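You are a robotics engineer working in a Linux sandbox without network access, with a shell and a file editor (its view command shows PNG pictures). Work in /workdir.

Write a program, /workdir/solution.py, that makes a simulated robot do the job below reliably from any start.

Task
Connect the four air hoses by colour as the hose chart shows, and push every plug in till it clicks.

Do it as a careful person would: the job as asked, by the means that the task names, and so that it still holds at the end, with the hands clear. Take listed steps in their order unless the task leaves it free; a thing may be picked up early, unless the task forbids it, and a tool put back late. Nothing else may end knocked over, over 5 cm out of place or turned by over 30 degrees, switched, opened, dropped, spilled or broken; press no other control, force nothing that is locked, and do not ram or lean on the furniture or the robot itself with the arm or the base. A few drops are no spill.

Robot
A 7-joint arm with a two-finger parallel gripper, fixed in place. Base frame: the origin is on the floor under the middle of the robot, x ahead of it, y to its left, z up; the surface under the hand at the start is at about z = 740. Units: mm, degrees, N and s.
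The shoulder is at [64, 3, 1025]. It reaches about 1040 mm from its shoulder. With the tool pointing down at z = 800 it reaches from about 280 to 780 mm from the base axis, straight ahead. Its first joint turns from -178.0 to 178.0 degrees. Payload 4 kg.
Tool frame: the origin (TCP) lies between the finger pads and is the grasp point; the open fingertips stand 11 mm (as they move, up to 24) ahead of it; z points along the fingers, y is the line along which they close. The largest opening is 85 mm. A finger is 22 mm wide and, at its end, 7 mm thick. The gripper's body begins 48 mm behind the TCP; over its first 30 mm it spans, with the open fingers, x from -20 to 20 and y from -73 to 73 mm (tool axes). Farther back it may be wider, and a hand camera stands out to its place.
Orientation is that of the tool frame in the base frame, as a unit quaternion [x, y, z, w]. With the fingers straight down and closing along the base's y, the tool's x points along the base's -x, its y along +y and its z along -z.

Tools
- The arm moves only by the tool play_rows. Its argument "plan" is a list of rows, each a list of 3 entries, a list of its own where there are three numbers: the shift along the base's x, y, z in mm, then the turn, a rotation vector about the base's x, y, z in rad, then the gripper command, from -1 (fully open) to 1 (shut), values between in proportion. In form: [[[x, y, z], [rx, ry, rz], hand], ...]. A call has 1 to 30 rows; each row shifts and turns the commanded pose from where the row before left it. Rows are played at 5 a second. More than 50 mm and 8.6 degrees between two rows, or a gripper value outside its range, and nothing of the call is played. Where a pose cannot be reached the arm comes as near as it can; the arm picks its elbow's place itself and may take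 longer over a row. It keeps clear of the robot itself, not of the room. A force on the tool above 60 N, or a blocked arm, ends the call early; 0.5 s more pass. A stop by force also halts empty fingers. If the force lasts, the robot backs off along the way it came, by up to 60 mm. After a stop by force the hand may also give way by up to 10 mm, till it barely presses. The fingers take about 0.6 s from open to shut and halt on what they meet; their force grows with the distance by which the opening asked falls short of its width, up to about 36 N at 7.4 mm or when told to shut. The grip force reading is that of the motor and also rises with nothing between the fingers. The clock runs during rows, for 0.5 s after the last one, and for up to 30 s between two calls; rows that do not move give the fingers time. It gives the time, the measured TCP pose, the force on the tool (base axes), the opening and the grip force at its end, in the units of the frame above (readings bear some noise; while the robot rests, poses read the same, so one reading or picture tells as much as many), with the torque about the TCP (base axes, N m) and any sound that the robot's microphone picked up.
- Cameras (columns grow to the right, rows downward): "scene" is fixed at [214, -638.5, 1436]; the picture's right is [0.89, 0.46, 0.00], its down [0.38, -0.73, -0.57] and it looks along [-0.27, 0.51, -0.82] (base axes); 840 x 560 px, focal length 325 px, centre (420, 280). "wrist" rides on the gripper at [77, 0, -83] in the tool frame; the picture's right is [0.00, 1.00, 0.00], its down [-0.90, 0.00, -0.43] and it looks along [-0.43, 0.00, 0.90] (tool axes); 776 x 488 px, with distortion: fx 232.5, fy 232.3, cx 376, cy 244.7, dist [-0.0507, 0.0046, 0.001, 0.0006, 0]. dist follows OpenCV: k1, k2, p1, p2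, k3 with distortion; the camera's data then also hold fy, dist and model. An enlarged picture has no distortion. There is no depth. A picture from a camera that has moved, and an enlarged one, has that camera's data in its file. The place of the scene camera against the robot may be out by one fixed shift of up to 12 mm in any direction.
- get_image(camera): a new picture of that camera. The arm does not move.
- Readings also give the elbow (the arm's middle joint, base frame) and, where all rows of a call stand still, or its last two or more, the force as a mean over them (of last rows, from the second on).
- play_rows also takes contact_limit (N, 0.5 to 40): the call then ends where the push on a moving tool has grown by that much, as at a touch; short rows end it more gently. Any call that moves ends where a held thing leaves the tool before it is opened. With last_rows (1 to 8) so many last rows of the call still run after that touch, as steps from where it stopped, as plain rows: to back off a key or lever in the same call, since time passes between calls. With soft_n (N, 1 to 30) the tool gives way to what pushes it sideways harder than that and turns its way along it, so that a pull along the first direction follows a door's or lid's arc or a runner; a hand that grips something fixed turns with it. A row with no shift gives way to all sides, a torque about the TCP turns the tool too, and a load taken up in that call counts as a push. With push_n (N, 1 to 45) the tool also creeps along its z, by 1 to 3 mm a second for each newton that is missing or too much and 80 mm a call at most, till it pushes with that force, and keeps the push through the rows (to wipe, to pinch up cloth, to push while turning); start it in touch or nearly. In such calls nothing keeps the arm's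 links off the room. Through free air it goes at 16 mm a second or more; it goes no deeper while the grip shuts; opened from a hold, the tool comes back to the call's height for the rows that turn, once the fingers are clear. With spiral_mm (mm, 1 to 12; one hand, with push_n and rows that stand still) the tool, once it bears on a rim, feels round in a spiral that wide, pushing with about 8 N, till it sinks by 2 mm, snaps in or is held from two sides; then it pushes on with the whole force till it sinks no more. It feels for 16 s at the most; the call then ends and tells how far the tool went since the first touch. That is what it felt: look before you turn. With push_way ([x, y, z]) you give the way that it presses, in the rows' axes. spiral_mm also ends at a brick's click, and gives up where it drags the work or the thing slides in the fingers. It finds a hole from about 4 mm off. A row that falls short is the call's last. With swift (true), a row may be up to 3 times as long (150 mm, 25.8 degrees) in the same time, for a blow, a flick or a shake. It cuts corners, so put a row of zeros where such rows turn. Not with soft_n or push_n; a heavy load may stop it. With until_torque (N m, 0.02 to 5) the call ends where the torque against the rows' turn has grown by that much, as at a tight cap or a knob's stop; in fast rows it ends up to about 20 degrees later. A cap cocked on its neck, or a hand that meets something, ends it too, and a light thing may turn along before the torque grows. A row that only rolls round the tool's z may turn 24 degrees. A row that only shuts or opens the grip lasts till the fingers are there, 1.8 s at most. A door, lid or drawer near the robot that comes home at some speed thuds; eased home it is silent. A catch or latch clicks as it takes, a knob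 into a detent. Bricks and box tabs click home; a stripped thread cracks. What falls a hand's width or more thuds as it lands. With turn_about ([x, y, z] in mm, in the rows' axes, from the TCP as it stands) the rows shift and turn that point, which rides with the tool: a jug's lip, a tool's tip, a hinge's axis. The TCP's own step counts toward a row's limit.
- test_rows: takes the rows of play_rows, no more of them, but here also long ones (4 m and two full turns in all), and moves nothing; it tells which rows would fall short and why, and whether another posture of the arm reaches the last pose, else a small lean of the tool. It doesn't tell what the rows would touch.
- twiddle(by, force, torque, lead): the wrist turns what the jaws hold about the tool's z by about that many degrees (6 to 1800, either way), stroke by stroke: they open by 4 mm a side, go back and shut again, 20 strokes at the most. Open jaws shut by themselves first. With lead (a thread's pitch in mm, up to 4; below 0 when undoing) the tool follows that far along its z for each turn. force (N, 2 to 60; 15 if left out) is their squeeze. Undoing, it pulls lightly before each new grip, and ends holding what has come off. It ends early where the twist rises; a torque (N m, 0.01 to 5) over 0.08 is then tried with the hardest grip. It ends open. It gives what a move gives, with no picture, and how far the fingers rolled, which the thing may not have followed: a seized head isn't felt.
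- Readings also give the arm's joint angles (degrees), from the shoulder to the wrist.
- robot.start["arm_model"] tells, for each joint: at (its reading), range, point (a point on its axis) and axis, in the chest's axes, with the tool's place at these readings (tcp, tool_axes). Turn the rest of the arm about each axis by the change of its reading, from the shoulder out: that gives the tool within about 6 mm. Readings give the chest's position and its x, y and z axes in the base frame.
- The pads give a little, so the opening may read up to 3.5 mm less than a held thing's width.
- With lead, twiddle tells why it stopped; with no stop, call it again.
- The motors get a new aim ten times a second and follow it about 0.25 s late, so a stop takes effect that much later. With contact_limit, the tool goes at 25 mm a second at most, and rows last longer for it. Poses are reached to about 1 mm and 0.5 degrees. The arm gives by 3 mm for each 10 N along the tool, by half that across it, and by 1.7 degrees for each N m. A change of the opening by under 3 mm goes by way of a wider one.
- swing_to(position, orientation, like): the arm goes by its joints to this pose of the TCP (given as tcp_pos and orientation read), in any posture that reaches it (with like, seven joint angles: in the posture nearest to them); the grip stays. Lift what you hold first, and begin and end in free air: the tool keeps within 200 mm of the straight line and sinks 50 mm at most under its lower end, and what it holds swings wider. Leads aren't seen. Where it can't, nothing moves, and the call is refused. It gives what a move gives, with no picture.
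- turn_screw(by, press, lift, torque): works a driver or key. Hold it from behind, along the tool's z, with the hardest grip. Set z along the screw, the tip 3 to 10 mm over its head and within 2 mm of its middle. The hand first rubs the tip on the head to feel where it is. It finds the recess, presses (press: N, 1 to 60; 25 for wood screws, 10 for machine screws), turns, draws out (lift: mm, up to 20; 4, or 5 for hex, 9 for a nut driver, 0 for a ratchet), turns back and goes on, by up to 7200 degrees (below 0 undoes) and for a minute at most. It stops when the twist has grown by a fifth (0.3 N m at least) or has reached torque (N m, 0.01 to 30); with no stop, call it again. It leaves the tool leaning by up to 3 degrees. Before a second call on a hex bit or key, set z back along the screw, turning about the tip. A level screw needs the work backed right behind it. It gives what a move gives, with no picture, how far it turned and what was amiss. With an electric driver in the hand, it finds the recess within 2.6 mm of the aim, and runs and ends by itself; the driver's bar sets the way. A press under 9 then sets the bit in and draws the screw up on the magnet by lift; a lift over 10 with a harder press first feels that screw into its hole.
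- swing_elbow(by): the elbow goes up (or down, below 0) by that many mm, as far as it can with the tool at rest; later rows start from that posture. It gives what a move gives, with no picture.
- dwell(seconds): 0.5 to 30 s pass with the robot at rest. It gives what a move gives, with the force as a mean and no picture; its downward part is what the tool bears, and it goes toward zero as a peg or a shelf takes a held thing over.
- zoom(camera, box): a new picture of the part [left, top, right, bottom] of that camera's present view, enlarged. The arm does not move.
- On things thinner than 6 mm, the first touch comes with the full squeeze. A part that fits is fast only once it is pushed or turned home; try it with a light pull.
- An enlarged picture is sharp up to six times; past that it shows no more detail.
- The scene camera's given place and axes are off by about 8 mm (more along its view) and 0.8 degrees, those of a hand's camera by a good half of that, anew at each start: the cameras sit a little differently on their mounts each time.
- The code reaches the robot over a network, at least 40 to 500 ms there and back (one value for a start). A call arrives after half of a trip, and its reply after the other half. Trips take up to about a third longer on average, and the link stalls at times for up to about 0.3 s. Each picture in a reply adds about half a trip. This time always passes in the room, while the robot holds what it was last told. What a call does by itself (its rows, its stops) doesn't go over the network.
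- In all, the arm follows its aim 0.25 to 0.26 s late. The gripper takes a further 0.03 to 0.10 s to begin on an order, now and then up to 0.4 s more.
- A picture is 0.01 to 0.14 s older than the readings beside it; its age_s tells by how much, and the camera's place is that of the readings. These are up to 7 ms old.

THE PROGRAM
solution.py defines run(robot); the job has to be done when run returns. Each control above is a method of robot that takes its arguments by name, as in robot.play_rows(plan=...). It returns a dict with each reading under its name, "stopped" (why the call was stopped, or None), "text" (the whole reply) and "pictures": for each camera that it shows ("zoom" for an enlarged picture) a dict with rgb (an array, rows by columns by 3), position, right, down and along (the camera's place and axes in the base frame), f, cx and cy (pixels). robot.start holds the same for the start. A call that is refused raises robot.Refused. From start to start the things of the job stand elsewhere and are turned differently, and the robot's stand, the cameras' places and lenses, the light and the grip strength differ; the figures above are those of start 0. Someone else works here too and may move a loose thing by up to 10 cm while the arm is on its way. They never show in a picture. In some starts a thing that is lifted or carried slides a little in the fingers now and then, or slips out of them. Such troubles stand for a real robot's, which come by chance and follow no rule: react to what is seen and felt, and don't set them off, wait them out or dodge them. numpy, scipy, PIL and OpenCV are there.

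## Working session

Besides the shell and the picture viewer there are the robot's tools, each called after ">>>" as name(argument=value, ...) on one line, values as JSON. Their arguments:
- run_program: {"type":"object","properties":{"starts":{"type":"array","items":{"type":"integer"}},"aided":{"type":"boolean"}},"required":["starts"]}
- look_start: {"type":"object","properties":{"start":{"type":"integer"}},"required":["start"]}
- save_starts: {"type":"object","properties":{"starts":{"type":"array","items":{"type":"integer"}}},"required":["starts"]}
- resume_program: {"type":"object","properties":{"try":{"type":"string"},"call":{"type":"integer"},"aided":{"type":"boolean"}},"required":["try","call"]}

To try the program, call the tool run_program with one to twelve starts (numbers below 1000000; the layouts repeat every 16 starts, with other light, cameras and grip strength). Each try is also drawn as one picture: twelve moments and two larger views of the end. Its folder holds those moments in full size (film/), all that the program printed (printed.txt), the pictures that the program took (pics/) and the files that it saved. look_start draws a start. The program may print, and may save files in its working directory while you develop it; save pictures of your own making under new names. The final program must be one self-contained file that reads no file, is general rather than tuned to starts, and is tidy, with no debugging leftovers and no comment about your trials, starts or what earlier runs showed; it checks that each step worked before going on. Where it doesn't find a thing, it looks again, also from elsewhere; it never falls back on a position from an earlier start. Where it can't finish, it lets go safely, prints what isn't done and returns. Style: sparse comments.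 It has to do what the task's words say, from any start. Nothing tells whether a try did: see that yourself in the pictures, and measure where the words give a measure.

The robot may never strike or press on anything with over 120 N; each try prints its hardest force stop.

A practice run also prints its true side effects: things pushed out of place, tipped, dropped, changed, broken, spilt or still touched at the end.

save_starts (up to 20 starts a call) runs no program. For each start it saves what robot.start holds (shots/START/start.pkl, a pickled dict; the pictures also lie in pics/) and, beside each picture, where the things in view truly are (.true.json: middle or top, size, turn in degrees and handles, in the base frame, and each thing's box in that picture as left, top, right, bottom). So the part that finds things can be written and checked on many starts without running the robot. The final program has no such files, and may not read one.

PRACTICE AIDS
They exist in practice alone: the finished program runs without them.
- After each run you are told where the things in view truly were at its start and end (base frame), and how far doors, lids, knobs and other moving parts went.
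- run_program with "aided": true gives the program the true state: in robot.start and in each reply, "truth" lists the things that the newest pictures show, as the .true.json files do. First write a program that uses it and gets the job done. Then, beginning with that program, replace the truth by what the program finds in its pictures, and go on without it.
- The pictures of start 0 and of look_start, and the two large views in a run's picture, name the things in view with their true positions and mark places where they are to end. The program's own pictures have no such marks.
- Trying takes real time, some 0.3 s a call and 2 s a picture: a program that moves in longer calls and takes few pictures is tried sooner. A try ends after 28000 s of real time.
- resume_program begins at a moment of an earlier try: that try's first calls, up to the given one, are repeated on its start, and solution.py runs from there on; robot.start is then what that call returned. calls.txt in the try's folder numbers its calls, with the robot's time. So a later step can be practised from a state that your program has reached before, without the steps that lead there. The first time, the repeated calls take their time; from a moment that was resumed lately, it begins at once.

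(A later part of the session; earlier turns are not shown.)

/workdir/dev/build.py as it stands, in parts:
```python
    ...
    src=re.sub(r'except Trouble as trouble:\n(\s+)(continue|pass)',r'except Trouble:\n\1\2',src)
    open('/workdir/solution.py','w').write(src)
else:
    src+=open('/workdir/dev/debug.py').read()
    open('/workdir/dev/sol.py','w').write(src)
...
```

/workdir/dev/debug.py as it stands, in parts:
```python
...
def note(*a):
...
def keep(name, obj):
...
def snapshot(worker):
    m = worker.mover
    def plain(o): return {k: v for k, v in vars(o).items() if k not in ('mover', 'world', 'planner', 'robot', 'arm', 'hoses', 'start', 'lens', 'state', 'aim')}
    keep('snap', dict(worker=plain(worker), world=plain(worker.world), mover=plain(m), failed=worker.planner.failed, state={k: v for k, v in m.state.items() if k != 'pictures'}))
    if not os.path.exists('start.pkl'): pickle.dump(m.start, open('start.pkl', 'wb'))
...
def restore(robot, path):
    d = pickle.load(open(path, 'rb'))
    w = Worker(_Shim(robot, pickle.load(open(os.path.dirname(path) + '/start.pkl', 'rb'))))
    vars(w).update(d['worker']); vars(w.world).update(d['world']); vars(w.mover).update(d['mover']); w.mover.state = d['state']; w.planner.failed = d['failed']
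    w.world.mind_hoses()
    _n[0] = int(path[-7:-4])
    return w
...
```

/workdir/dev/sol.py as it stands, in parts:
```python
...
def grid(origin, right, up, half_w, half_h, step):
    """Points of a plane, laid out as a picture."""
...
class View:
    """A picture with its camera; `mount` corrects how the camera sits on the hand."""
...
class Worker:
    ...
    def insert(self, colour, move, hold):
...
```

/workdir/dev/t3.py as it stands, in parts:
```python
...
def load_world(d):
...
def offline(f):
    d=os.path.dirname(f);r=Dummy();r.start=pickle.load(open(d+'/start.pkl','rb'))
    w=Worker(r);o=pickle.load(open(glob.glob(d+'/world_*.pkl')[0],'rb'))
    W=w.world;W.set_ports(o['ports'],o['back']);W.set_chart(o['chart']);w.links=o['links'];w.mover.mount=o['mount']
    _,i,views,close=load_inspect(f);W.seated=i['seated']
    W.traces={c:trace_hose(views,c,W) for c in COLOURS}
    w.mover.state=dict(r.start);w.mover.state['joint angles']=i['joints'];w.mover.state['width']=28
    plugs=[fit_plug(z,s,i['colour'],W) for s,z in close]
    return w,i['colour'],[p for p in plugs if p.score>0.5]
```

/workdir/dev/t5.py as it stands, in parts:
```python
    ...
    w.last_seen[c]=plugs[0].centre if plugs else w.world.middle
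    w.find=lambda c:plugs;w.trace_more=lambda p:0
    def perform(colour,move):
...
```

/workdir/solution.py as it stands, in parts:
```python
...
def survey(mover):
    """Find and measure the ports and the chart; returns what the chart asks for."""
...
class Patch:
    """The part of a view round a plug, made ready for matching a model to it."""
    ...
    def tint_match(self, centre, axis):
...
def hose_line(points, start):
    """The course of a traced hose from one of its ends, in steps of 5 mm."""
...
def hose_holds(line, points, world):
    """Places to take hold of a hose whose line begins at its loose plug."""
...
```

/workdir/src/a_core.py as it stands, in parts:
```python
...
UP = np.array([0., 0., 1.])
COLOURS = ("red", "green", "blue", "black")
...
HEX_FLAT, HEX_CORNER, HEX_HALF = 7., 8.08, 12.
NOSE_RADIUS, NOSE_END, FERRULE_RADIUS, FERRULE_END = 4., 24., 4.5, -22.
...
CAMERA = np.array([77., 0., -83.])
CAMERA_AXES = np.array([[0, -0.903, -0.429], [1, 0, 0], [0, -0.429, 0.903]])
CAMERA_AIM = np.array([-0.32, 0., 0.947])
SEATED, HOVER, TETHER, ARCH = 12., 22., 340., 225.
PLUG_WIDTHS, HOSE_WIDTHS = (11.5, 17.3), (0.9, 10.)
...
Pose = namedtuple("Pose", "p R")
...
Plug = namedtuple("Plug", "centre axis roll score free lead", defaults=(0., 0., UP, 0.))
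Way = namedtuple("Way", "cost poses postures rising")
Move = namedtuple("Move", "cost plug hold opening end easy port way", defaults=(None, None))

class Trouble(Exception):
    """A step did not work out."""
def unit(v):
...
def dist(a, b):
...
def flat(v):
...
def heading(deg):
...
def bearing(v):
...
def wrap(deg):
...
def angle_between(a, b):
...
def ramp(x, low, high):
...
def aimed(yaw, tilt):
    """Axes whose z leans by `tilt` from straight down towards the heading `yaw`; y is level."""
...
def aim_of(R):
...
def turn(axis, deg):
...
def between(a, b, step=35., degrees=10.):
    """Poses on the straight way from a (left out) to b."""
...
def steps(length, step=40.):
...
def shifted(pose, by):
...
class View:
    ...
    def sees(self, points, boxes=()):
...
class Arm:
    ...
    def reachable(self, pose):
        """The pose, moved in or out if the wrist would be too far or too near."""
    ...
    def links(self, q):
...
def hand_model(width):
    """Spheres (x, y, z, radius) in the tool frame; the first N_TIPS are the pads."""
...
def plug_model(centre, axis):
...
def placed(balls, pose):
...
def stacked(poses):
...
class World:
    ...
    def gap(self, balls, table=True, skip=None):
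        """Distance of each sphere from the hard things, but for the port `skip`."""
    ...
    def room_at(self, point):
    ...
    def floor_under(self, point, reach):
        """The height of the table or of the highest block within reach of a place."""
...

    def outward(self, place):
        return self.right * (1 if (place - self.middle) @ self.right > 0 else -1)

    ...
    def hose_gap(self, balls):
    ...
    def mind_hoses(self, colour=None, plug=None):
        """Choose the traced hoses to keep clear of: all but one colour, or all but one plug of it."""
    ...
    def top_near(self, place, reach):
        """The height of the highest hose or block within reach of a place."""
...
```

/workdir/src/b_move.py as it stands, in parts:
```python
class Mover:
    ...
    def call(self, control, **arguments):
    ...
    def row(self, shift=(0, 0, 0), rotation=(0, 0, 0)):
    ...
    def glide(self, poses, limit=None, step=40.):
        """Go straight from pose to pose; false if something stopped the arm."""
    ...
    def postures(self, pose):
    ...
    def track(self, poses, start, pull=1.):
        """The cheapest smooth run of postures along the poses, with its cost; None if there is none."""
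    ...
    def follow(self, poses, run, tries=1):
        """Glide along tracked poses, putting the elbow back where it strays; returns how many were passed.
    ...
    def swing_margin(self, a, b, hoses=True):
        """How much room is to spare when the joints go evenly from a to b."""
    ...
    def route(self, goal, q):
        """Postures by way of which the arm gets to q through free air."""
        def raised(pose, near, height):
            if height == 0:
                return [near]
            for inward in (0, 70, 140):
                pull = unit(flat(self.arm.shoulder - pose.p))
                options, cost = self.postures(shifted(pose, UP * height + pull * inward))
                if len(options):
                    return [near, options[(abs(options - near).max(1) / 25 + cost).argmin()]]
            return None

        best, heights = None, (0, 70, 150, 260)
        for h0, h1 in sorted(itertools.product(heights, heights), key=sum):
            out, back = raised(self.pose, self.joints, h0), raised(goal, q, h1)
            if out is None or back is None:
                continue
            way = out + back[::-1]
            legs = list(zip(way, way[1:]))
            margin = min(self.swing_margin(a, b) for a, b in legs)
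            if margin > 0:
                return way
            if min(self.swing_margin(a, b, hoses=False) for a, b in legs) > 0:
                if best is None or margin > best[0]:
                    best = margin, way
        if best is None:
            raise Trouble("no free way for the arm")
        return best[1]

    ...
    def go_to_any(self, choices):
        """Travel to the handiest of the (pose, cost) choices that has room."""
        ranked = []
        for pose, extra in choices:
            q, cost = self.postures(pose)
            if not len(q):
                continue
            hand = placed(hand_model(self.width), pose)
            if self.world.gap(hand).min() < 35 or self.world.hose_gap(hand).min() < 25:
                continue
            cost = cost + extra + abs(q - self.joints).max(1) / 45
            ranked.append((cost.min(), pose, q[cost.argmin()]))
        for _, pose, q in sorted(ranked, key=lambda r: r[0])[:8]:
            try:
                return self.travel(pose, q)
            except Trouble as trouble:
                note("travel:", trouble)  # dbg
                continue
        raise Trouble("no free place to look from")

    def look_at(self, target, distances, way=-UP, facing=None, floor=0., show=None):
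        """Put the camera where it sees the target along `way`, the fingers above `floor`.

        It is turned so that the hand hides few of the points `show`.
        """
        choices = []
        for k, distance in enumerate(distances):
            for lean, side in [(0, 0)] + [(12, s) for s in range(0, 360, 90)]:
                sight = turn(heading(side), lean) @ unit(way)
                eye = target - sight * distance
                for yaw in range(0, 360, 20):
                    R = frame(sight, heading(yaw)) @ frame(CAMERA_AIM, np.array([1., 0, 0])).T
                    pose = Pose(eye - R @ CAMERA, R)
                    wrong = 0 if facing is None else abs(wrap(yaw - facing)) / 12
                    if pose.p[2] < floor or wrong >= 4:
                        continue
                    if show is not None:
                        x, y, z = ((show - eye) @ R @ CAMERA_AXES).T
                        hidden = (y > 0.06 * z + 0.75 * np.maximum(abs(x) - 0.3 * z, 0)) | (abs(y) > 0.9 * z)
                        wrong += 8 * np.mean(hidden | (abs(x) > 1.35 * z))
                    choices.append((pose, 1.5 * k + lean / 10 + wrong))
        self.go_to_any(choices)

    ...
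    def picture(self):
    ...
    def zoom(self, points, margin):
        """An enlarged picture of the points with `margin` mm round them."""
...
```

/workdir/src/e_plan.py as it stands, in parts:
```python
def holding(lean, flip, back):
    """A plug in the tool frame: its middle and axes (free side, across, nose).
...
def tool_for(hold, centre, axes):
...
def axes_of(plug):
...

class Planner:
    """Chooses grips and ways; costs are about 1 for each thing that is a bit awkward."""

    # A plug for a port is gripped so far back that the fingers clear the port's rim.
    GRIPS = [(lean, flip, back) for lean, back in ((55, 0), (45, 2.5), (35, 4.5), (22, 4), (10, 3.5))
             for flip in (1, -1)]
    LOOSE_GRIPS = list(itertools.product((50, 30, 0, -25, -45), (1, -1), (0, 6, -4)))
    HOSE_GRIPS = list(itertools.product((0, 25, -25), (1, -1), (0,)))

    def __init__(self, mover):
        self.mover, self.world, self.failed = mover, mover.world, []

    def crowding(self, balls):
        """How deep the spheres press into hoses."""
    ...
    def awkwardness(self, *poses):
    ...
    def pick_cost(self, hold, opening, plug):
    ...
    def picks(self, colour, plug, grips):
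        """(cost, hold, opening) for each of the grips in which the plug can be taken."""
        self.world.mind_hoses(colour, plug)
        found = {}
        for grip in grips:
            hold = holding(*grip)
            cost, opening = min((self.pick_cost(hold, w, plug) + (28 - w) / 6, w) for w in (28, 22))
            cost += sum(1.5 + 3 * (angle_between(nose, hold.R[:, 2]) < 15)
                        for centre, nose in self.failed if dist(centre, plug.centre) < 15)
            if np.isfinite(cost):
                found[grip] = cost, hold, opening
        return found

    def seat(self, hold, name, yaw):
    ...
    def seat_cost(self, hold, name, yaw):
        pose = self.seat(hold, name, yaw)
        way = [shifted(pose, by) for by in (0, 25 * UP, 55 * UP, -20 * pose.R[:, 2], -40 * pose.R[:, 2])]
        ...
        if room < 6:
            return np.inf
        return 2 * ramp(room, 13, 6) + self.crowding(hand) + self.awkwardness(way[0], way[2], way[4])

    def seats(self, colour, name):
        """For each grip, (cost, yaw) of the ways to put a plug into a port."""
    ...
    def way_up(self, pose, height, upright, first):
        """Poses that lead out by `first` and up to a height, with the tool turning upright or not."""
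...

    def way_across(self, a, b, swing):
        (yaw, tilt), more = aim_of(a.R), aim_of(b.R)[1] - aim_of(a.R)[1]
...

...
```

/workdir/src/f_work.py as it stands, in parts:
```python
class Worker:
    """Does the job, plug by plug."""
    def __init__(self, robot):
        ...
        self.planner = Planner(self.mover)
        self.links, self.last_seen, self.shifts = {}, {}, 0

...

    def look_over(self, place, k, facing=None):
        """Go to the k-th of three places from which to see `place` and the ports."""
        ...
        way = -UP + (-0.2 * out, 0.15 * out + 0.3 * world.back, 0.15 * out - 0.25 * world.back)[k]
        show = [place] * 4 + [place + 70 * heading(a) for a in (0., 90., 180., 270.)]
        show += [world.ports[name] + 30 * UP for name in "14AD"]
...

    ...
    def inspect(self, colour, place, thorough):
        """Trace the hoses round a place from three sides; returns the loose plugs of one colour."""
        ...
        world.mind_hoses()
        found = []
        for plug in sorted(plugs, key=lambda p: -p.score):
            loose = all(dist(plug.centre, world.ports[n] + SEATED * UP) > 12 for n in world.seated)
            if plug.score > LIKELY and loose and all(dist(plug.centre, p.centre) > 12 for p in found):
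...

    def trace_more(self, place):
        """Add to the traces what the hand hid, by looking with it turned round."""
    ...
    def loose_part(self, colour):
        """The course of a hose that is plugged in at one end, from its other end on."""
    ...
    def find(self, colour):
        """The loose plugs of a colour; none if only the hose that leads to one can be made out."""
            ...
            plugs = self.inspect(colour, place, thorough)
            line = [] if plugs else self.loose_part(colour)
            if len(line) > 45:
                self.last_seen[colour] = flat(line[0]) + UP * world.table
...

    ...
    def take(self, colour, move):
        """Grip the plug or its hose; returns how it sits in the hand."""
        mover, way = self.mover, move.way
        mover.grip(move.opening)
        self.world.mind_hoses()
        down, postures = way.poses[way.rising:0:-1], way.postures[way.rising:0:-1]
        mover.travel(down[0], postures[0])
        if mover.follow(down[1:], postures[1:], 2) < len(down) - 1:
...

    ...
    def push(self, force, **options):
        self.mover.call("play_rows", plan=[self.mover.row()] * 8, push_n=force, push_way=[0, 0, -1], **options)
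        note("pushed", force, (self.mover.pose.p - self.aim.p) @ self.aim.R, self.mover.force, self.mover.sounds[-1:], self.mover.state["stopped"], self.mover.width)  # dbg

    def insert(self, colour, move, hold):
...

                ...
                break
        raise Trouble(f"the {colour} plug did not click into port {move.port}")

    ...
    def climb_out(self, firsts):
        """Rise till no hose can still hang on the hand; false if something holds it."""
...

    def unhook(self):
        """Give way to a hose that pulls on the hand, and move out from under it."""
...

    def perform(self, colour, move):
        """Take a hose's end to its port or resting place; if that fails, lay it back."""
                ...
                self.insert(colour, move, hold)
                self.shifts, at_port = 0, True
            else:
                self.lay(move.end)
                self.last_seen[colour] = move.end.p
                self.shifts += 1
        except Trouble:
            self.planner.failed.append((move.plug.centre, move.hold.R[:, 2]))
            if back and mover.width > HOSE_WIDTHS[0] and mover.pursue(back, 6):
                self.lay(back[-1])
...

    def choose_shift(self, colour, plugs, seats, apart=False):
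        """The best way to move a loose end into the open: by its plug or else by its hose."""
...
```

View /workdir/dev/t.png

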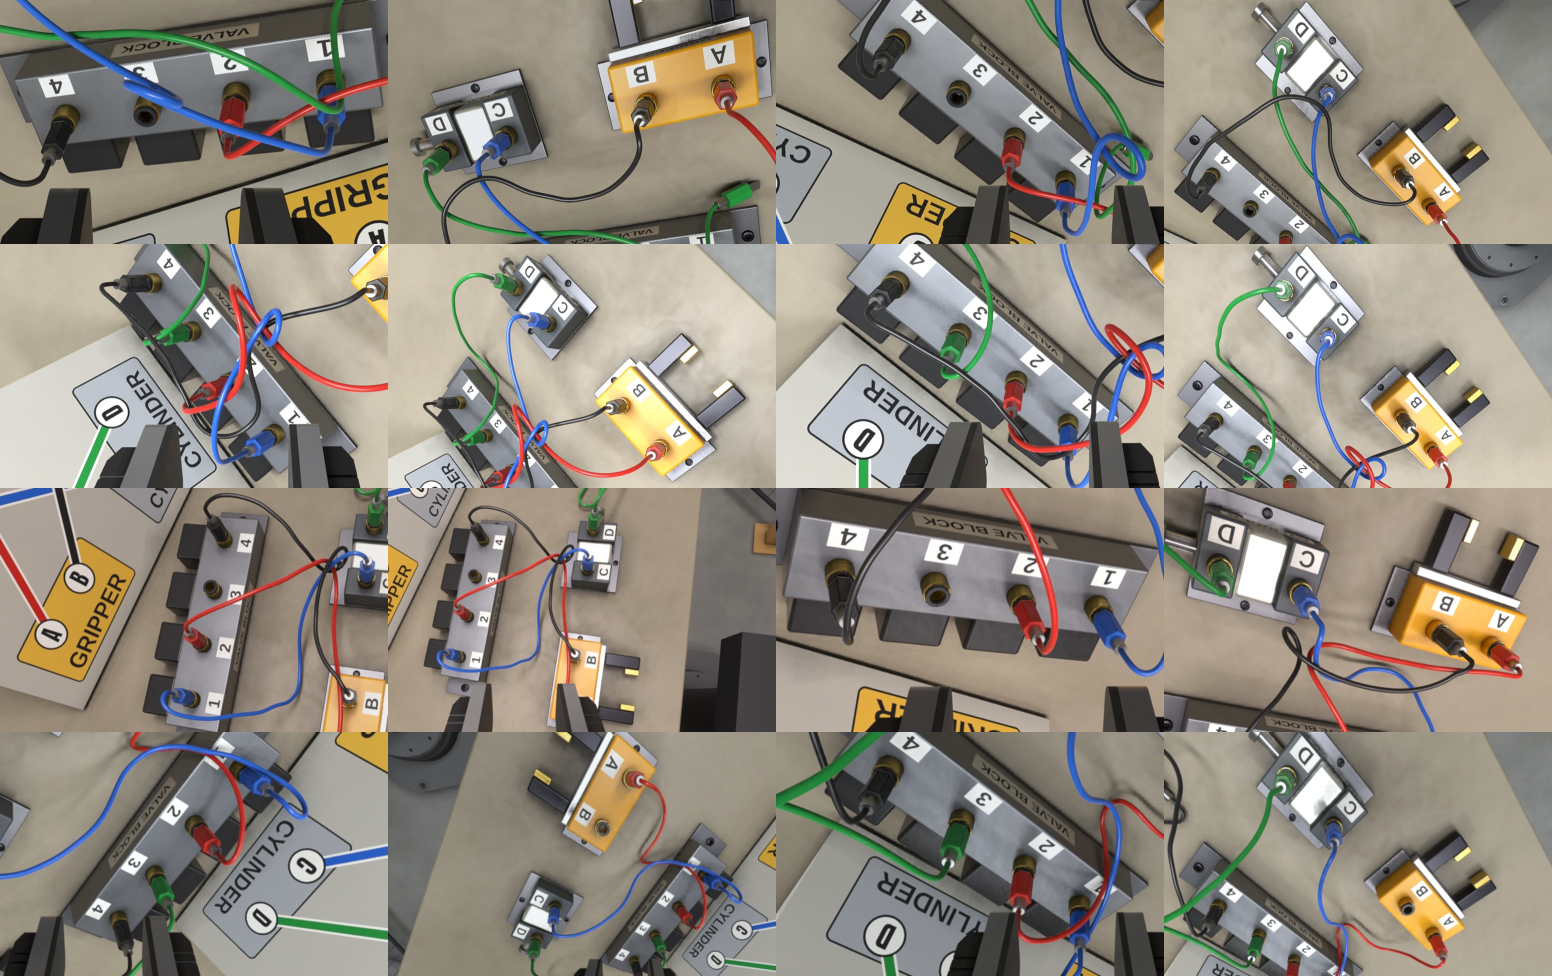

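```bash
cd /workdir && cp -r src dev/src_015 && python3 - <<'EOF'
import re
def sub(f,a,b,n=1):
    s=open(f).read(); assert s.count(a)>=1,(f,a); assert n==0 or s.count(a)==n,(f,a,s.count(a)); open(f,'w').write(s.replace(a,b))
A,B,E,F='src/a_core.py','src/b_move.py','src/e_plan.py','src/f_work.py'
sub(A,"SEATED, HOVER, TETHER, ARCH = 12., 22., 340., 225.","SEATED, HOVER, TETHER, TAUT, ARCH, IN_THE_OPEN = 12., 22., 340., 250., 225., 85.")
sub(A,'''    def outward(self, place):''','''    def hemmed_in(self, plugs):
        """The plugs, the one with the least room round it first."""
        return sorted(plugs, key=lambda plug: self.room_at(plug.centre))

    def outward(self, place):''')
# moving
sub(B,'''            if min(self.swing_margin(a, b, hoses=False) for a, b in legs) > 0:
                if best is None or margin > best[0]:
                    best = margin, way
''','''            hard = min(self.swing_margin(a, b, hoses=False) for a, b in legs)
            margin += 10 * min(hard, 0)
            if hard > -8 and (best is None or margin > best[0]):
                best = margin, way
''')
sub(B,'''                    pose = Pose(eye - R @ CAMERA, R)
                    wrong = 0 if facing is None else abs(wrap(yaw - facing)) / 12
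                    if pose.p[2] < floor or wrong >= 4:
                        continue
                    if show is not None:
                        x, y, z = ((show - eye) @ R @ CAMERA_AXES).T
''','''                    place = eye - R @ CAMERA
                    pose = self.arm.reachable(Pose(np.r_[place[:2], max(place[2], floor)], R))
                    wrong = dist(pose.p, place) / 12 + (0 if facing is None else abs(wrap(yaw - facing)) / 10)
                    if show is not None:
                        x, y, z = (((show - pose.p) @ R - CAMERA) @ CAMERA_AXES).T
''')
sub(B,'''        for pose, extra in choices:
            q, cost = self.postures(pose)
''','''        for pose, extra in sorted(choices, key=lambda choice: choice[1]):
            if len(ranked) >= 120:
                break
            q, cost = self.postures(pose)
''')
s=open(E).read()
i=s.index("    def way_across(")
s=s[:i]+'''    def way_across(self, a, b, swing, anchor):
        """Poses from a to b; past an anchor they rise to keep its hose taut, and turn with it."""
        t = np.linspace(0, 1, 200)
        yaw, tilt = aim_of(a.R)
        course = np.column_stack([np.linspace(a.p, b.p, 200), yaw + swing * t, tilt + (aim_of(b.R)[1] - tilt) * t])
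        if anchor is not None:
            around = np.degrees(np.unwrap(np.radians(bearing(course[:, :3] - anchor))))
            course[:, 2] = np.maximum(course[:, 2], taut_height(course[:, :3], anchor))
            course[:, 3] += around - np.linspace(around[0], around[-1], 200)
        change = np.diff(course, axis=0)
        gone = np.r_[0, np.cumsum(np.maximum(dist(change[:, :3], 0), 3 * abs(change[:, 3:]).sum(1)))]
        picked = np.column_stack([np.interp(gone[-1] * steps(gone[-1]), gone, x) for x in course.T])
        return [self.mover.arm.reachable(Pose(row[:3], aimed(*row[3:]))) for row in picked]

    def departures(self, plug):
        """(cost, shift) of the ways to start along the table before a held end is lifted."""
        world = self.world
        if plug.lead:
            costs = (0, 0.4, 1.2)[::-1 if self.failures_near(plug.centre, 130) % 2 else 1]
            return [(cost, world.outward(plug.centre) * far + 14 * UP) for cost, far in zip(costs, (110, 60, 0))]
        # A nose that may lie under something is drawn back first.
        return [(0, -15 * plug.axis * (world.room_at(plug.centre + NOSE_END * plug.axis) < 6))]

    def variants(self, move, start, anchor):
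        """The ways to try for a move, the cheapest first."""
        extra = wrap(aim_of(move.end.R)[0] - aim_of(start.R)[0] - move.easy)
        extras = [extra] + [extra - 360 * np.sign(extra)] * int(abs(extra) > 120)
        if move.port is None:
            heights = [(abs(rise - 0.5 * move.plug.lead) / 150, rise, None) for rise in (30, 70, 120, 180)]
        else:
            heights = [(rise / 150 + 2 * (anchor is not None), rise, None) for rise in (100, 135, 175, 220)]
            heights += [(rise / 150, rise, anchor) for rise in (100, 175, 220) if anchor is not None]
        found = [(high + twisting(x) + leave + 0.1 * (1 - a + b) + 0.5 * side, rise, taut, x + move.easy, first, a, b, side)
                 for (high, rise, taut), x, (leave, first), a, b, side in itertools.product(
                     heights, extras, self.departures(move.plug), (1, 0), (0, 1), (0, 1) if move.port else (0,))]
        return sorted(found, key=lambda variant: variant[0])

    def carry(self, colour, move, worst):
        """The best Way for a move that costs less than `worst`, or None."""
        world, plug, end, best = self.world, move.plug, move.end, None
        world.mind_hoses(colour)
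        anchor, start = world.anchor(colour), tool_for(move.hold, plug.centre, axes_of(plug))
        model = np.vstack([hand_model(16), plug_model(move.hold.p, move.hold.R[:, 2])])
        aside = (end.R @ move.hold.R)[:, 0] * 60 - 18 * UP
        for cost, rise, taut, swing, first, upright_a, upright_b, side in self.variants(move, start, anchor):
            if cost + 0.8 > worst:
                break
            tops = [max(world.middle[2] + rise, 0 if taut is None else taut_height(pose.p, taut)) for pose in (start, end)]
            slide = between(start, shifted(start, first + 4 * UP))
            up = self.way_up(start, tops[0], upright_a, 30 * UP + first)
            down = self.way_up(end, tops[1], upright_b, 30 * UP + side * aside)[::-1]
            poses = up + self.way_across(up[-1], down[0], swing, taut) + down[1:] + [shifted(end, 12 * UP)] * side
            if len(slide) > 1 and world.gap(placed(model, stacked(slide)), table=False).min() < 2:
                continue
            balls = placed(model, stacked(poses))
            room = world.gap(balls).min(1)
            if (room < np.minimum(12, min(room[0], room[-1]) - 1)).any():
                continue
            if anchor is not None:
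                stretch = dist(balls[:, -1, :3], anchor).max()
                if stretch > max(TETHER - 0.8 * plug.lead, dist(plug.centre + 30 * UP, anchor) + 8):
                    continue
            cost += 2 * self.crowding(balls[len(up) - 1:-1] + [0, 0, 0, 8]) + ramp(room[1:-1].min(), 30, 12)
            poses = [*slide, *poses, end]
            run = cost + 0.8 < worst and self.mover.track(poses, self.mover.joints, 0.3)
            if run and cost + run[1] / 4 < worst:
                worst = cost + run[1] / 4
                approach = self.way_up(start, world.middle[2] + min(rise, 135), upright_a, 30 * UP)
                best = Way(worst, poses, run[0], approach)
        return best

    def best_move(self, colour, moves):
        best = None
        for k, move in enumerate(sorted(moves, key=lambda m: m.cost + m.twist)[:40]):
            if best and (move.cost + move.twist + 1.2 > best.cost or k > 12):
                break
            way = self.carry(colour, move, best.cost - move.cost if best else np.inf)
            if way:
                best = move._replace(cost=move.cost + way.cost, way=way)
        return best

    def inner_side(self, colour, plug, others):
        """The level direction from a plug towards the other leg of its hose, or None."""
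        across = np.cross(UP, plug.axis)
        points = [other.centre for other in others] or self.world.traces[colour]
        return across * np.sign(across @ (np.mean(points, 0) - plug.centre)) if len(points) else None

    def unwinding(self, colour, plug, place):
        """The turn about the upright after which a plug, brought to a place, points away from its anchor."""
        anchor, points = self.world.anchor(colour), self.world.traces[colour]
        away = bearing(plug.centre - anchor)
        turn_round = wrap(away - bearing(plug.axis))
        if abs(turn_round) > 120 and len(points):
            side = np.sign(np.cross(anchor - plug.centre, points.mean(0) - plug.centre)[2])
            turn_round -= 360 * side * (np.sign(turn_round) == side)
        return turn_round + wrap(bearing(place - anchor) - away)

    def easy_swing(self, colour, plug, others, names):
        """The turn about the upright that suits the hose as the plug goes to the first of the free ports."""
        ports = [self.world.ports[name] for name in names]
        if len(ports) == 1:
            return self.unwinding(colour, plug, ports[0])
        # The hose's bend is to face the second port, and a little the side where its other end lies.
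        inner = self.inner_side(colour, plug, others)
        facing = unit(ports[1] - ports[0]) + 0.6 * self.world.outward(plug.centre)
        return 0. if inner is None else wrap(bearing(facing) - bearing(inner))

    def direct(self, colour, plugs, names, seats):
        """The best way to take a plug and put it straight into the first port, or None; and what the port alone costs."""
        moves, least = [], np.inf
        for plug in plugs:
            others = [p for p in plugs if p is not plug]
            easy = self.easy_swing(colour, plug, others, names)
            left = sum(5 * ramp(self.world.room_at(p.centre), IN_THE_OPEN, 30) for p in others)
            picks = self.picks(colour, plug, self.GRIPS)
            for grip, ways in seats.items():
                ranked = sorted([(more, twisting(wrap(yaw - bearing(plug.axis) - easy)), yaw) for more, yaw in ways],
                                key=lambda way: way[0] + way[1])
                for k, (more, twist, yaw) in enumerate(ranked[:9:2]):
                    least = min(least, more + twist)
                    if grip in picks:
                        cost, hold, opening = picks[grip]
                        end = shifted(self.seat(hold, names[0], yaw), HOVER * UP)
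                        moves.append(Move(cost + more + left + k / 20, plug, hold, opening, end, easy, twist, names[0]))
        return self.best_move(colour, moves), least

    def crosses(self, colour, line):
        """Whether a line passes over a hose of another colour that has a loose end."""
        loose = [p for c, p in self.world.traces.items() if c != colour and len(p)
                 and list(self.world.seated.values()).count(c) < 2]
        return bool(loose) and cKDTree(flat(np.vstack(loose))).query(flat(line))[0].min() < 14

    def resting_places(self, colour, plug, others, port, seats):
        """(cost, plug) of places beside the blocks from which a plug goes easily into a port."""
        world, places = self.world, []
        world.mind_hoses(colour)
        anchor = world.anchor(colour)
        for u, v in itertools.product((-390, -350, -310, -270, -230, 230, 270, 310, 350, 390), range(-140, 141, 40)):
            centre = flat(world.middle) + world.right * u + world.back * v + UP * (world.table + HEX_FLAT)
            cost = dist(centre, plug.centre) / 150 + 4 * ramp(world.room_at(centre), IN_THE_OPEN + 15, 55)
            if anchor is not None:
                if dist(centre, anchor) > TETHER - 35:
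                    continue
                cost += 3 * self.crosses(colour, np.linspace(anchor, centre, 30)[6:])
                cost += 2 * ramp(dist(centre, anchor), 240, 120) + angle_between(flat(port - anchor), flat(centre - anchor)) / 120
            for other in others:
                cost += 4 * ramp((centre - other.centre) @ self.inner_side(colour, other, [plug]), 45, 0)
            for way in heading(np.arange(0, 360, 30.)):
                around = np.array([[*(centre + s * way), 0] for s in (-60, -30, 0, 30)])
                more = 3 * ramp(world.hose_gap(around).min(), 40, 10)
                more += angle_between(way, flat(plug.axis)) / (60 if anchor is None else 200)
                more += sum(2 * ramp(dist(centre, tried.centre), 90, 40) * ramp(angle_between(way, tried.axis), 70, 30)
                            for tried in self.laid)
                if anchor is not None:
                    more += angle_between(way, flat(centre - anchor)) / 40
                if world.gap(around, table=False).min() > 25:
                    places.append((cost + more, Plug(centre, way)))
        ease = {grip: ways[0][0] for grip, ways in seats.items() if ways}
        grips, rated = sorted(ease, key=ease.get)[:7], []
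        for cost, place in sorted(places, key=lambda p: p[0])[:60]:
            askew = [place._replace(axis=turn(UP, off) @ place.axis) for off in (-12, 12)]
            later = min([ease[grip] + max(self.pick_cost(holding(*grip), 28, p) for p in askew) for grip in grips],
                        default=0)
            rated.append((cost + min(later, 12), place))
            if len(rated) >= 20 and min(r[0] for r in rated) < cost + 4:
                break
        rated.sort(key=lambda p: p[0])
        return [(cost - rated[0][0], place) for cost, place in rated[:8]]

    def shift(self, colour, holds, places):
        """The best way to take a plug, or its hose, and lay it at one of the places, or None."""
        moves = []
        for plug in holds:
            picks = self.picks(colour, plug, self.HOSE_GRIPS if plug.lead else self.LOOSE_GRIPS)
            picks = [(cost + abs(lean) / 60 + abs(back) / 4 + plug.lead / 50, hold, opening)
                     for (lean, _, back), (cost, hold, opening) in picks.items()]
            self.world.mind_hoses(colour)
            for (cost, hold, opening), (more, place) in itertools.product(
                    sorted(picks, key=lambda p: p[0])[:6], places):
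                place = place._replace(centre=place.centre - 0.7 * plug.lead * place.axis)
                more += self.pick_cost(hold, 26, place)
                anchor, easy = self.world.anchor(colour), wrap(bearing(place.axis) - bearing(plug.axis))
                if anchor is not None:
                    easy = self.unwinding(colour, plug, place.centre) + wrap(bearing(place.axis) - bearing(place.centre - anchor))
                if np.isfinite(more):
                    end = tool_for(hold, place.centre + 10 * UP, axes_of(place))
                    moves.append(Move(cost + more + abs(easy) / 150, plug, hold, opening, end, easy))
        return self.best_move(colour, moves)
'''
open(E,'w').write(s)
sub(E,'''class Planner:''','''def twisting(deg):
    """The cost of turning a held end by so much more than suits its hose."""
    return (deg / 80) ** 2


def taut_height(place, anchor):
    return anchor[2] + np.sqrt(np.maximum(TAUT ** 2 - dist(flat(place), flat(anchor)) ** 2, 0))


class Planner:''')
sub(E,'''        self.mover, self.world, self.failed = mover, mover.world, []
''','''        self.mover, self.world = mover, mover.world
        self.failed, self.jammed, self.laid = [], [], []

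    def failures_near(self, place, reach):
        return sum(dist(centre, place) < reach for centre, _ in self.failed)
''')
sub(E,'''            cost += sum(1.5 + 3 * (angle_between(nose, hold.R[:, 2]) < 15)''','''            cost += sum(1 + 2 * (angle_between(nose, hold.R[:, 2]) < 15)''')
sub(E,'''        return 2 * ramp(room, 13, 6) + self.crowding(hand) + self.awkwardness(way[0], way[2], way[4])''','''        tried = sum(2 * ramp(abs(wrap(yaw - before)), 50, 10) for port, before in self.jammed if port == name)
        return 2 * ramp(room, 13, 6) + tried + self.crowding(hand) + self.awkwardness(way[0], way[2], way[4])''')
sub(A,'''Way = namedtuple("Way", "cost poses postures rising")
Move = namedtuple("Move", "cost plug hold opening end easy port way", defaults=(None, None))''','''Way = namedtuple("Way", "cost poses postures approach")
Move = namedtuple("Move", "cost plug hold opening end easy twist port way", defaults=(0., None, None))''')
EOF
grep -n "look_at\|go_to_any" src/c_survey.py
```

```text
257:            mover.go_to_any([(Pose(flat(shoulder) + out * reach + UP * (high + 45), R), k)
265:                mover.look_at(aim, (370, 410), -UP + 0.1 * out, bearing(out), high)
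283:            mover.look_at(aim, (distance, distance - 40, distance + 40), world.back * 0.75 - UP * 0.66,
305:            mover.look_at(world.middle, (distance, distance + 40, distance + 80), way, ahead + yaw)
```

```bash
cd /workdir && sed -n 240,324p src/c_survey.py
```

```text
    doubt = np.sqrt(np.diag(np.linalg.pinv(fit.jac.T @ fit.jac)))[:3].max()
    note("calibration", x[:3], np.degrees(x[3:6]), "z", x[8], "err", np.percentile(errors, [50, 90, 100]), counts, doubt)  # dbg
    good = counts.min() >= 2 and np.median(errors) < 0.45 and doubt < 6
    return x[:6], dict(zip(names, x[6:].reshape(-1, 3))), good


def find_bench(mover):
    """Look round from above till all ports are found."""
    world, shoulder = mover.world, mover.arm.shoulder
    high = TABLE_GUESS + 300
    if mover.pose.p[2] < high:
        mover.glide([shifted(mover.pose, UP * (high - mover.pose.p[2]))])
    ahead = bearing(mover.pose.p - shoulder)
    for swing in (0, 35, -35, 70, -70, 110, -110):
        out = heading(ahead + swing)
        R = frame(out * 0.25 - UP, out)
        try:
            mover.go_to_any([(Pose(flat(shoulder) + out * reach + UP * (high + 45), R), k)
                             for k, reach in enumerate((450, 490, 530))])
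            spots = yellow_spots(mover.picture(), shoulder)
            for aside in (80, 80, -40, 20):
                if not spots:
                    break
                out = unit(flat(spots[0] - shoulder))
                aim = spots[0] + out * 45 + np.cross(out, UP) * aside
                mover.look_at(aim, (370, 410), -UP + 0.1 * out, bearing(out), high)
                corners = grid(aim, np.cross(out, UP), out, 200, 150, 100.).reshape(-1, 3)
                found = find_ports(mover.zoom(corners, 20), aim)
                if found:
                    return world.set_ports(*found)
                spots = yellow_spots(mover.picture(), shoulder)
        except Trouble as trouble:
            note("find_bench:", trouble)  # dbg
            continue
    raise Trouble("the valve block, the gripper and the cylinder were not found")


def study_chart(mover):
    world = mover.world
    valve = np.mean([world.ports[n] for n in VALVE], 0)
    for aside, distance in ((0, 400), (-130, 430), (130, 430), (0, 480)):
        aim = valve + world.back * 170 + UP * 70 + world.right * aside
        try:
            mover.look_at(aim, (distance, distance - 40, distance + 40), world.back * 0.75 - UP * 0.66,
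                          bearing(world.back), world.table + 290)
        except Trouble:
            continue
        view = mover.zoom(np.array([aim - world.right * 300, aim + world.right * 300]), 70)
        chart = find_chart(view, world)
        links = chart and read_chart(view, chart)
        if links:
            world.set_chart(chart)
            return view, links
    raise Trouble("the hose chart could not be read")


def measure_ports(mover):
    world, views = mover.world, []
    rows = [np.array([world.ports[n] for n in names]) for names in (VALVE, GRIPPER + CYLINDER)]
    ahead = bearing(world.middle - mover.arm.shoulder)
    stations = [(0, 0, 0, 250), (-75, 0.4, 0, 240), (-130, 0, 0.1, 330), (75, -0.4, 0, 240), (130, 0, 0.1, 250),
                (30, 0, 0.3, 300), (-40, -0.3, 0, 300), (100, 0.3, 0, 300), (-100, 0, 0, 230)]
    for k, (yaw, sideways, onward, distance) in enumerate(stations):
        way = -UP + world.right * sideways + world.back * onward
        try:
            mover.look_at(world.middle, (distance, distance + 40, distance + 80), way, ahead + yaw)
        except Trouble:
            continue
        mover.call("dwell", seconds=0.5)
        views += [mover.zoom(row, 28) for row in rows]
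        if k >= 4:
            mover.mount, ports, good = calibrate(views, world.ports)
            if good:
                return world.set_ports(ports, world.back)
    raise Trouble("the ports could not be measured")


def survey(mover):
    """Find and measure the ports and the chart; returns what the chart asks for."""
    find_bench(mover)
    view, links = study_chart(mover)
    measure_ports(mover)
    world = mover.world
    world.set_chart(find_chart(view.remounted(mover.mount), world) or world.chart)
    return links
```

```bash
cd /workdir && python3 - <<'EOF'
def sub(f,a,b,n=1):
    s=open(f).read(); assert s.count(a)>=1,(f,a); assert n==0 or s.count(a)==n,(f,a,s.count(a)); open(f,'w').write(s.replace(a,b))
def cut(f,a,b,new):
    s=open(f).read(); i=s.index(a); j=s.index(b,i) if b else len(s); open(f,'w').write(s[:i]+new+s[j:])
A,B,E,F='src/a_core.py','src/b_move.py','src/e_plan.py','src/f_work.py'
sub(E,'''                worst = cost + run[1] / 4
                approach = self.way_up(start, world.middle[2] + min(rise, 135), upright_a, 30 * UP)
                best = Way(worst, poses, run[0], approach)
''','''                above = self.way_up(start, world.middle[2] + min(rise, 135), upright_a, 30 * UP)
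                rising = self.mover.track(above, run[0][0], 6)
                if rising:
                    worst = cost + run[1] / 4
                    best = Way(worst, poses, run[0], (above[::-1], rising[0][::-1]))
''')
cut(F,"        self.links, self.last_seen, self.shifts","    def look_over(",'''        self.links, self.last_seen, self.pops = {}, {}, 0

    def free_ports(self, colour):
        """The rear port comes first: only at the front ones can the hand keep clear of the finished arch."""
        names = [name for name in self.links[colour] if name not in self.world.seated]
        return sorted(names, key=lambda name: -self.world.ports[name] @ self.world.back)

''')
sub(F,'''        show = [place] * 4''','''        way += 0.25 * unit(flat(aim - world.shoulder)) * (facing is not None)
        show = [place] * 4''')
sub(F,'''        found = []
        for plug in sorted(plugs, key=lambda p: -p.score):
''','''        found, own = [], world.traces[colour]
        plugs = [p._replace(score=p.score + 0.06 * (dist(own, p.centre - 36 * p.axis).min(initial=99) < 8)) for p in plugs]
        for plug in sorted(plugs, key=lambda p: -p.score):
''')
sub(F,'''            line = [] if plugs else self.loose_part(colour)
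''','''            if 0 < len(plugs) < len(self.free_ports(colour)):
                plugs = max(self.inspect(colour, plugs[0].centre, True), plugs, key=len)
            line = [] if plugs else self.loose_part(colour)
''')
sub(F,'''        mover, way = self.mover, move.way
        mover.grip(move.opening)
        self.world.mind_hoses()
        down, postures = way.poses[way.rising:0:-1], way.postures[way.rising:0:-1]
''','''        mover, (down, postures) = self.mover, move.way.approach
        mover.grip(move.opening)
        self.world.mind_hoses()
''')
sub(F,'''        raise Trouble(f"the {colour} plug did not click into port {move.port}")''','''        raise Trouble(f"the {colour} plug did not click into port {move.port}")''')
sub(F,'''        note("pushed", force, (self.mover.pose.p - self.aim.p) @ self.aim.R, self.mover.force, self.mover.sounds[-1:], self.mover.state["stopped"], self.mover.width)  # dbg
''','''        note("pushed", force, (self.mover.pose.p - self.aim.p) @ self.aim.R, self.mover.force, [self.mover.state.get("heard")], self.mover.state["stopped"], self.mover.width)  # dbg
        if "heard" not in self.mover.state:  # dbg
            view = self.mover.zoom(self.mover.pose.p + 20 * self.mover.pose.R[:, 2], 35)  # dbg
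            keep("stuck", view.rgb)  # dbg
''')
cut(F,"    def unhook(self):","    def perform(",'''    def unhook(self, twirl):
        """Give way to a hose that pulls on the hand, then turn and move out from under it."""
        mover = self.mover
        pull = mover.force
        note("UNHOOK", pull, mover.state["wrist_torque"], mover.state["stopped"], mover.pose.p)  # dbg
        keep("hook", [mover.picture().rgb, mover.call("get_image", camera="scene")["pictures"]["scene"]["rgb"]])  # dbg
        if np.linalg.norm(pull) > 1.8:
            slack = shifted(mover.pose, 45 * unit(pull))
            lever = np.cross(pull, mover.state["wrist_torque"])
            clear = Pose(slack.p - 50 * unit(flat(lever)), turn(UP, twirl) @ slack.R)
            poses = between(mover.pose, slack) + between(slack, clear)
            free = self.world.gap(placed(hand_model(26), stacked(poses))).min(1) > 5
            mover.follow(poses[:int(np.cumprod(free).sum())], None, 2)

    def withdraw(self, from_port):
        """Let go and get the hand out into free air."""
        mover = self.mover
        # A laid plug may turn crosswise; a wide opening keeps it from wedging.
        roomy = self.world.gap(placed(hand_model(48), mover.pose), table=False).min() > 3
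        mover.grip(48 if roomy and not from_port else 26)
        firsts = [-d * mover.pose.R[:, 2] for d in (40, 25)] if from_port else [30 * UP]
        for twirl in (0, 90, -170, -80, 170, 0):
            if self.climb_out(firsts):
                break
            self.unhook(twirl)
            firsts = [10 * UP]
        else:
            mover.glide([mover.arm.reachable(shifted(mover.pose, 200 * UP))], 20)
        if mover.opening > 28:
            mover.grip(28)

''')
sub(F,'''                self.shifts, at_port = 0, True
''','''                self.planner.laid, at_port = [], True
''')
sub(F,'''                self.shifts += 1
        except Trouble:
            self.planner.failed.append((move.plug.centre, move.hold.R[:, 2]))
''','''                self.planner.laid.append(Plug(move.end.p, move.end.R @ move.hold.R[:, 2]))
        except Trouble:
            self.planner.failed.append((move.plug.centre, move.hold.R[:, 2]))
            if move.port and len(back) > 1 and self.holds(move):
                self.planner.jammed.append((move.port, aim_of(move.end.R @ move.hold.R)[0]))
''')
cut(F,"    def choose_shift(",None,'''    def holds_on_hose(self, colour, plug):
        """Places where a hose can be gripped near a loose plug, or near its loose end if that is hidden."""
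        def course():
            if plug is None:
                return self.loose_part(colour)[6:]
            return hose_line(self.world.traces[colour], plug.centre + FERRULE_END * plug.axis)

        if len(course()) < (64 if plug is None else 40):
            self.trace_more(self.last_seen[colour])
        holds = hose_holds(course(), self.world.traces[colour], self.world)
        if plug is not None and plug.centre[2] < self.world.table + 12:
            axis = unit(flat(plug.axis))
            centre = flat(plug.centre) - 38 * axis
            holds.append(Plug(centre + UP * (self.world.floor_under(centre, 16) + 6.8), axis, lead=38.))
        return holds

    def choose_shift(self, colour, plug, others, seats):
        """The best way to move a loose end into the open, by its plug or else by its hose; None if there is none."""
        planner, port = self.planner, self.world.ports[self.free_ports(colour)[-1]]
        places = plug and planner.resting_places(colour, plug, others, port, seats)
        move = plug and planner.shift(colour, [plug], places)
        if move is None or move.cost > 8:
            holds = self.holds_on_hose(colour, plug)
            if holds and not plug:
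                places = planner.resting_places(colour, holds[0], others, port, seats)
            other = planner.shift(colour, holds, places)
            note("shift", move and move.cost, "drag", other and other.cost)  # dbg
            if other and (move is None or other.cost + 1 < move.cost):
                return other
        return move

    def first_shift(self, colour, plugs, wanted, seats):
        """A shift for the first of the wanted plugs that allows one."""
        for plug in wanted:
            move = self.choose_shift(colour, plug, [p for p in plugs if p is not plug], seats)
            if move:
                return move

    def clearing_move(self, colour, plugs, seats, least_room):
        """While both ends are loose: a shift that gives one plug open space and the other some room, if needed."""
        if len(self.free_ports(colour)) < 2 or len(self.planner.laid) > 2:
            return None
        ranked = self.world.hemmed_in(plugs)
        if self.world.room_at(ranked[-1].centre) >= IN_THE_OPEN:
            ranked = [plug for plug in ranked if self.world.room_at(plug.centre) < least_room]
        return self.first_shift(colour, plugs, ranked, seats)

    def advance(self, colour):
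        """Put an end of the hose into its port, or lay it where that gets easier."""
        snapshot(self)  # dbg
        plugs, names = self.find(colour), self.free_ports(colour)
        seats = self.planner.seats(colour, names[0])
        move = self.clearing_move(colour, plugs, seats, 0)
        if move is None:
            move, least = self.planner.direct(colour, plugs, names, seats)
            least += 3 * len(self.planner.laid)
            if move is None or move.cost > least + 7:
                other = self.first_shift(colour, plugs, self.world.hemmed_in(plugs) or [None], seats)
                note("direct", move and move.cost, "least", least, "shift", other and other.cost)  # dbg
                if other and (move is None or other.cost + least + 2 < move.cost):
                    move = other
        if move is None:
            raise Trouble(f"the {colour} plug cannot be reached")
        self.perform(colour, move)

    def clear(self, colour):
        """Draw a hose's plugs away from the blocks before other hoses arch over them."""
        self.planner.laid = []
        for _ in range(4):
            snapshot(self)  # dbg
            try:
                plugs = self.find(colour)
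                seats = self.planner.seats(colour, self.free_ports(colour)[0])
                move = self.clearing_move(colour, plugs, seats, 45)
                if move is None:
                    return
                self.perform(colour, move)
                if len(plugs) == 2 and all(self.world.room_at(p.centre) >= 45 or dist(p.centre, move.plug.centre) < 1 for p in plugs):
                    return
            except Trouble as trouble:
                note("TROUBLE", trouble)  # dbg
                continue

    def connect(self, colour, left):
        """Work on a hose till only `left` of its ends are loose."""
        self.planner.laid = []
        for _ in range(12 - 5 * left):
            if len(self.free_ports(colour)) <= left:
                return
            try:
                self.advance(colour)
            except Trouble as trouble:
                note("TROUBLE", trouble)  # dbg
                pass
            if sum("pop" in sound for sound in self.mover.sounds) > self.pops:
                self.check_ports()

    def check_ports(self):
        """Look at the ports from several sides; one that shows no plug counts as free again."""
        world, mover = self.world, self.mover
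        pops = sum("pop" in sound for sound in mover.sounds)
        shown, ports = dict.fromkeys(world.seated, -1.), np.array(list(world.ports.values()))
        for onward, aside in ((0.5, 0.3), (0.5, -0.45), (0.8, 0), (0.1, 0.6), (0.1, -0.6)):
            doubtful = [name for name in shown if shown[name] < 0.42]
            if not doubtful:
                break
            try:
                mover.look_at(world.middle, (280, 330, 380, 430), onward * world.back + aside * world.right - UP, None,
                              world.top_near(world.middle, 400) + 50, ports)
            except Trouble:
                continue
            for name in doubtful:
                centre = world.ports[name] + SEATED * UP
                view = mover.zoom(centre, 45)
                if view.sees(centre + np.outer([-8, 0, 8], UP)[None]).all():
                    match = Patch(view, centre, world.seated[name]).tint_match(centre[None], -UP[None])[0]
                    shown[name] = max(shown[name], match, 0)
        note("CHECK", {n: round(float(v), 2) for n, v in shown.items()})  # dbg
        for name, match in shown.items():
            if 0 <= match < (0.42 if pops > self.pops else 0.15):
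                self.last_seen[world.seated.pop(name)] = flat(world.middle) + UP * world.table
        self.pops = pops

    def work(self):
        self.mover.grip(28)
        self.links = survey(self.mover)
        keep("world", dict(ports=self.world.ports, back=self.world.back, chart=self.world.chart, mount=self.mover.mount, links=self.links))  # dbg
        self.connect_all()

    def connect_all(self):
        """Short spans are finished first; the long ones then pass over them."""
        order = sorted(COLOURS, key=lambda c: dist(*(self.world.ports[name] for name in self.links[c])) // 20)
        for colour in order[2:]:
            if len(self.free_ports(colour)) == 2:
                self.clear(colour)
        for _ in range(3):
            for colour, left in zip(order + order[2:], (0, 0, 1, 1, 0, 0)):
                self.connect(colour, left)
            self.check_ports()
            if len(self.world.seated) == len(self.world.ports):
                return


def run(robot):
    worker = Worker(robot)
    try:
        worker.work()
    except Trouble as trouble:
        print("Stopped:", trouble)
    if not worker.links:
        print("Not done: no hose is connected.")
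    for colour in worker.links:
        for name in worker.free_ports(colour):
            print(f"Not done: the {colour} hose is not plugged into port {name}.")
''')
sub('dev/debug.py',"failed=worker.planner.failed,","failed=worker.planner.failed, planner=plain(worker.planner),")
sub('dev/debug.py',"w.planner.failed = d['failed']","w.planner.failed = d['failed']; vars(w.planner).update(d.get('planner', {}))")
sub('dev/build.py',"    open('/workdir/solution.py','w').write(src)\nelse","    open('/workdir/solution.py','w').write(src)\nelse")
EOF
python3 dev/build.py dev && sed -i 's/w.find=lambda c:plugs;/w.find=lambda c:plugs;w.mover.picture=lambda:None;/' dev/t5.py && for s in 0 2 5 10 15; do ls runs/015_start$s/inspect_* | head -1; done | xargs python3 dev/t5.py 2>&1 | cut -c1-200
```

```text
runs/015_start0/inspect_044.pkl red ['(-166,-158,7|-3,0|0.70)', '(-170,-203,7|-6,0|0.69)'] [] 6.9s
[0] PLAN red 2 cost 1.87 lean 55 flip 1 lead 0.0 from (-166,-158,7|-3,0|0.70) to (60,-0,90|-55,-0|0.00) easy -49 top 100
   2.1s
runs/015_start2/inspect_047.pkl red ['(-99,-132,7|-4,0|0.69)', '(-102,-177,7|-5,0|0.71)'] [] 4.7s
[0] PLAN red None cost 0.55 lean 0 flip 1 lead 0.0 from (-99,-132,7|-4,0|0.69) to (-221,-99,17|15,0|0.00) easy 19 top 30
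   3.6s
runs/015_start5/inspect_048.pkl red ['(-122,-112,7|-23,0|0.73)', '(-140,-153,7|-23,0|0.74)'] [] 4.6s
[0] PLAN red None cost 0.63 lean 0 flip 1 lead 0.0 from (-122,-112,7|-23,0|0.73) to (-181,-60,17|0,0|0.00) easy 23 top 30
   3.9s
runs/015_start10/inspect_048.pkl red ['(-163,-140,7|9,0|0.71)', '(-156,-184,7|9,0|0.71)'] [] 4.7s
[0] PLAN red 2 cost 2.67 lean 35 flip -1 lead 0.0 from (-163,-140,7|9,0|0.71) to (60,0,91|-54,-0|0.00) easy -61 top 100
   1.7s
runs/015_start15/inspect_046.pkl red ['(-122,-200,7|11,0|0.69)', '(-113,-244,7|11,-0|0.69)'] [] 5.8s
[0] PLAN red None cost 0.43 lean 0 flip 1 lead 0.0 from (-122,-200,7|11,0|0.69) to (-221,-219,17|15,0|0.00) easy 3 top 30
   4.0s
```

```bash
cd /workdir && python3 - <<'EOF'
import sys; sys.path.insert(0,'/workdir/dev')
from t3 import *
ims=[]
for s in (0,1,2,3,5,8,10,15):
    d='runs/015_start%d'%s;W,_=load_world(d);st=pickle.load(open(d+'/start.pkl','rb'))
    v=View(st['pictures']['scene'])
    g=grid(flat(W.ports['1'])+W.right*90-W.back*40+UP*W.table,W.right,W.back,780,420,4.)
    im=v.cut(g).copy()
    for u in (-500,-400,-300,480,580,680): cv2.line(im,(int((u-90+780)/4),0),(int((u-90+780)/4),12),(255,0,255),1)
    for vv in (-200,-300,-400): cv2.line(im,(0,int((420-(vv+40))/4)),(12,int((420-(vv+40))/4)),(255,0,255),1)
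    cv2.putText(im,str(s),(3,30),0,0.5,(255,0,255),1);ims.append(im)
cv2.imwrite('dev/t.png',np.vstack([np.hstack(ims[:4]),np.hstack(ims[4:])])[...,::-1])
EOF
```

```text
(no output)
```

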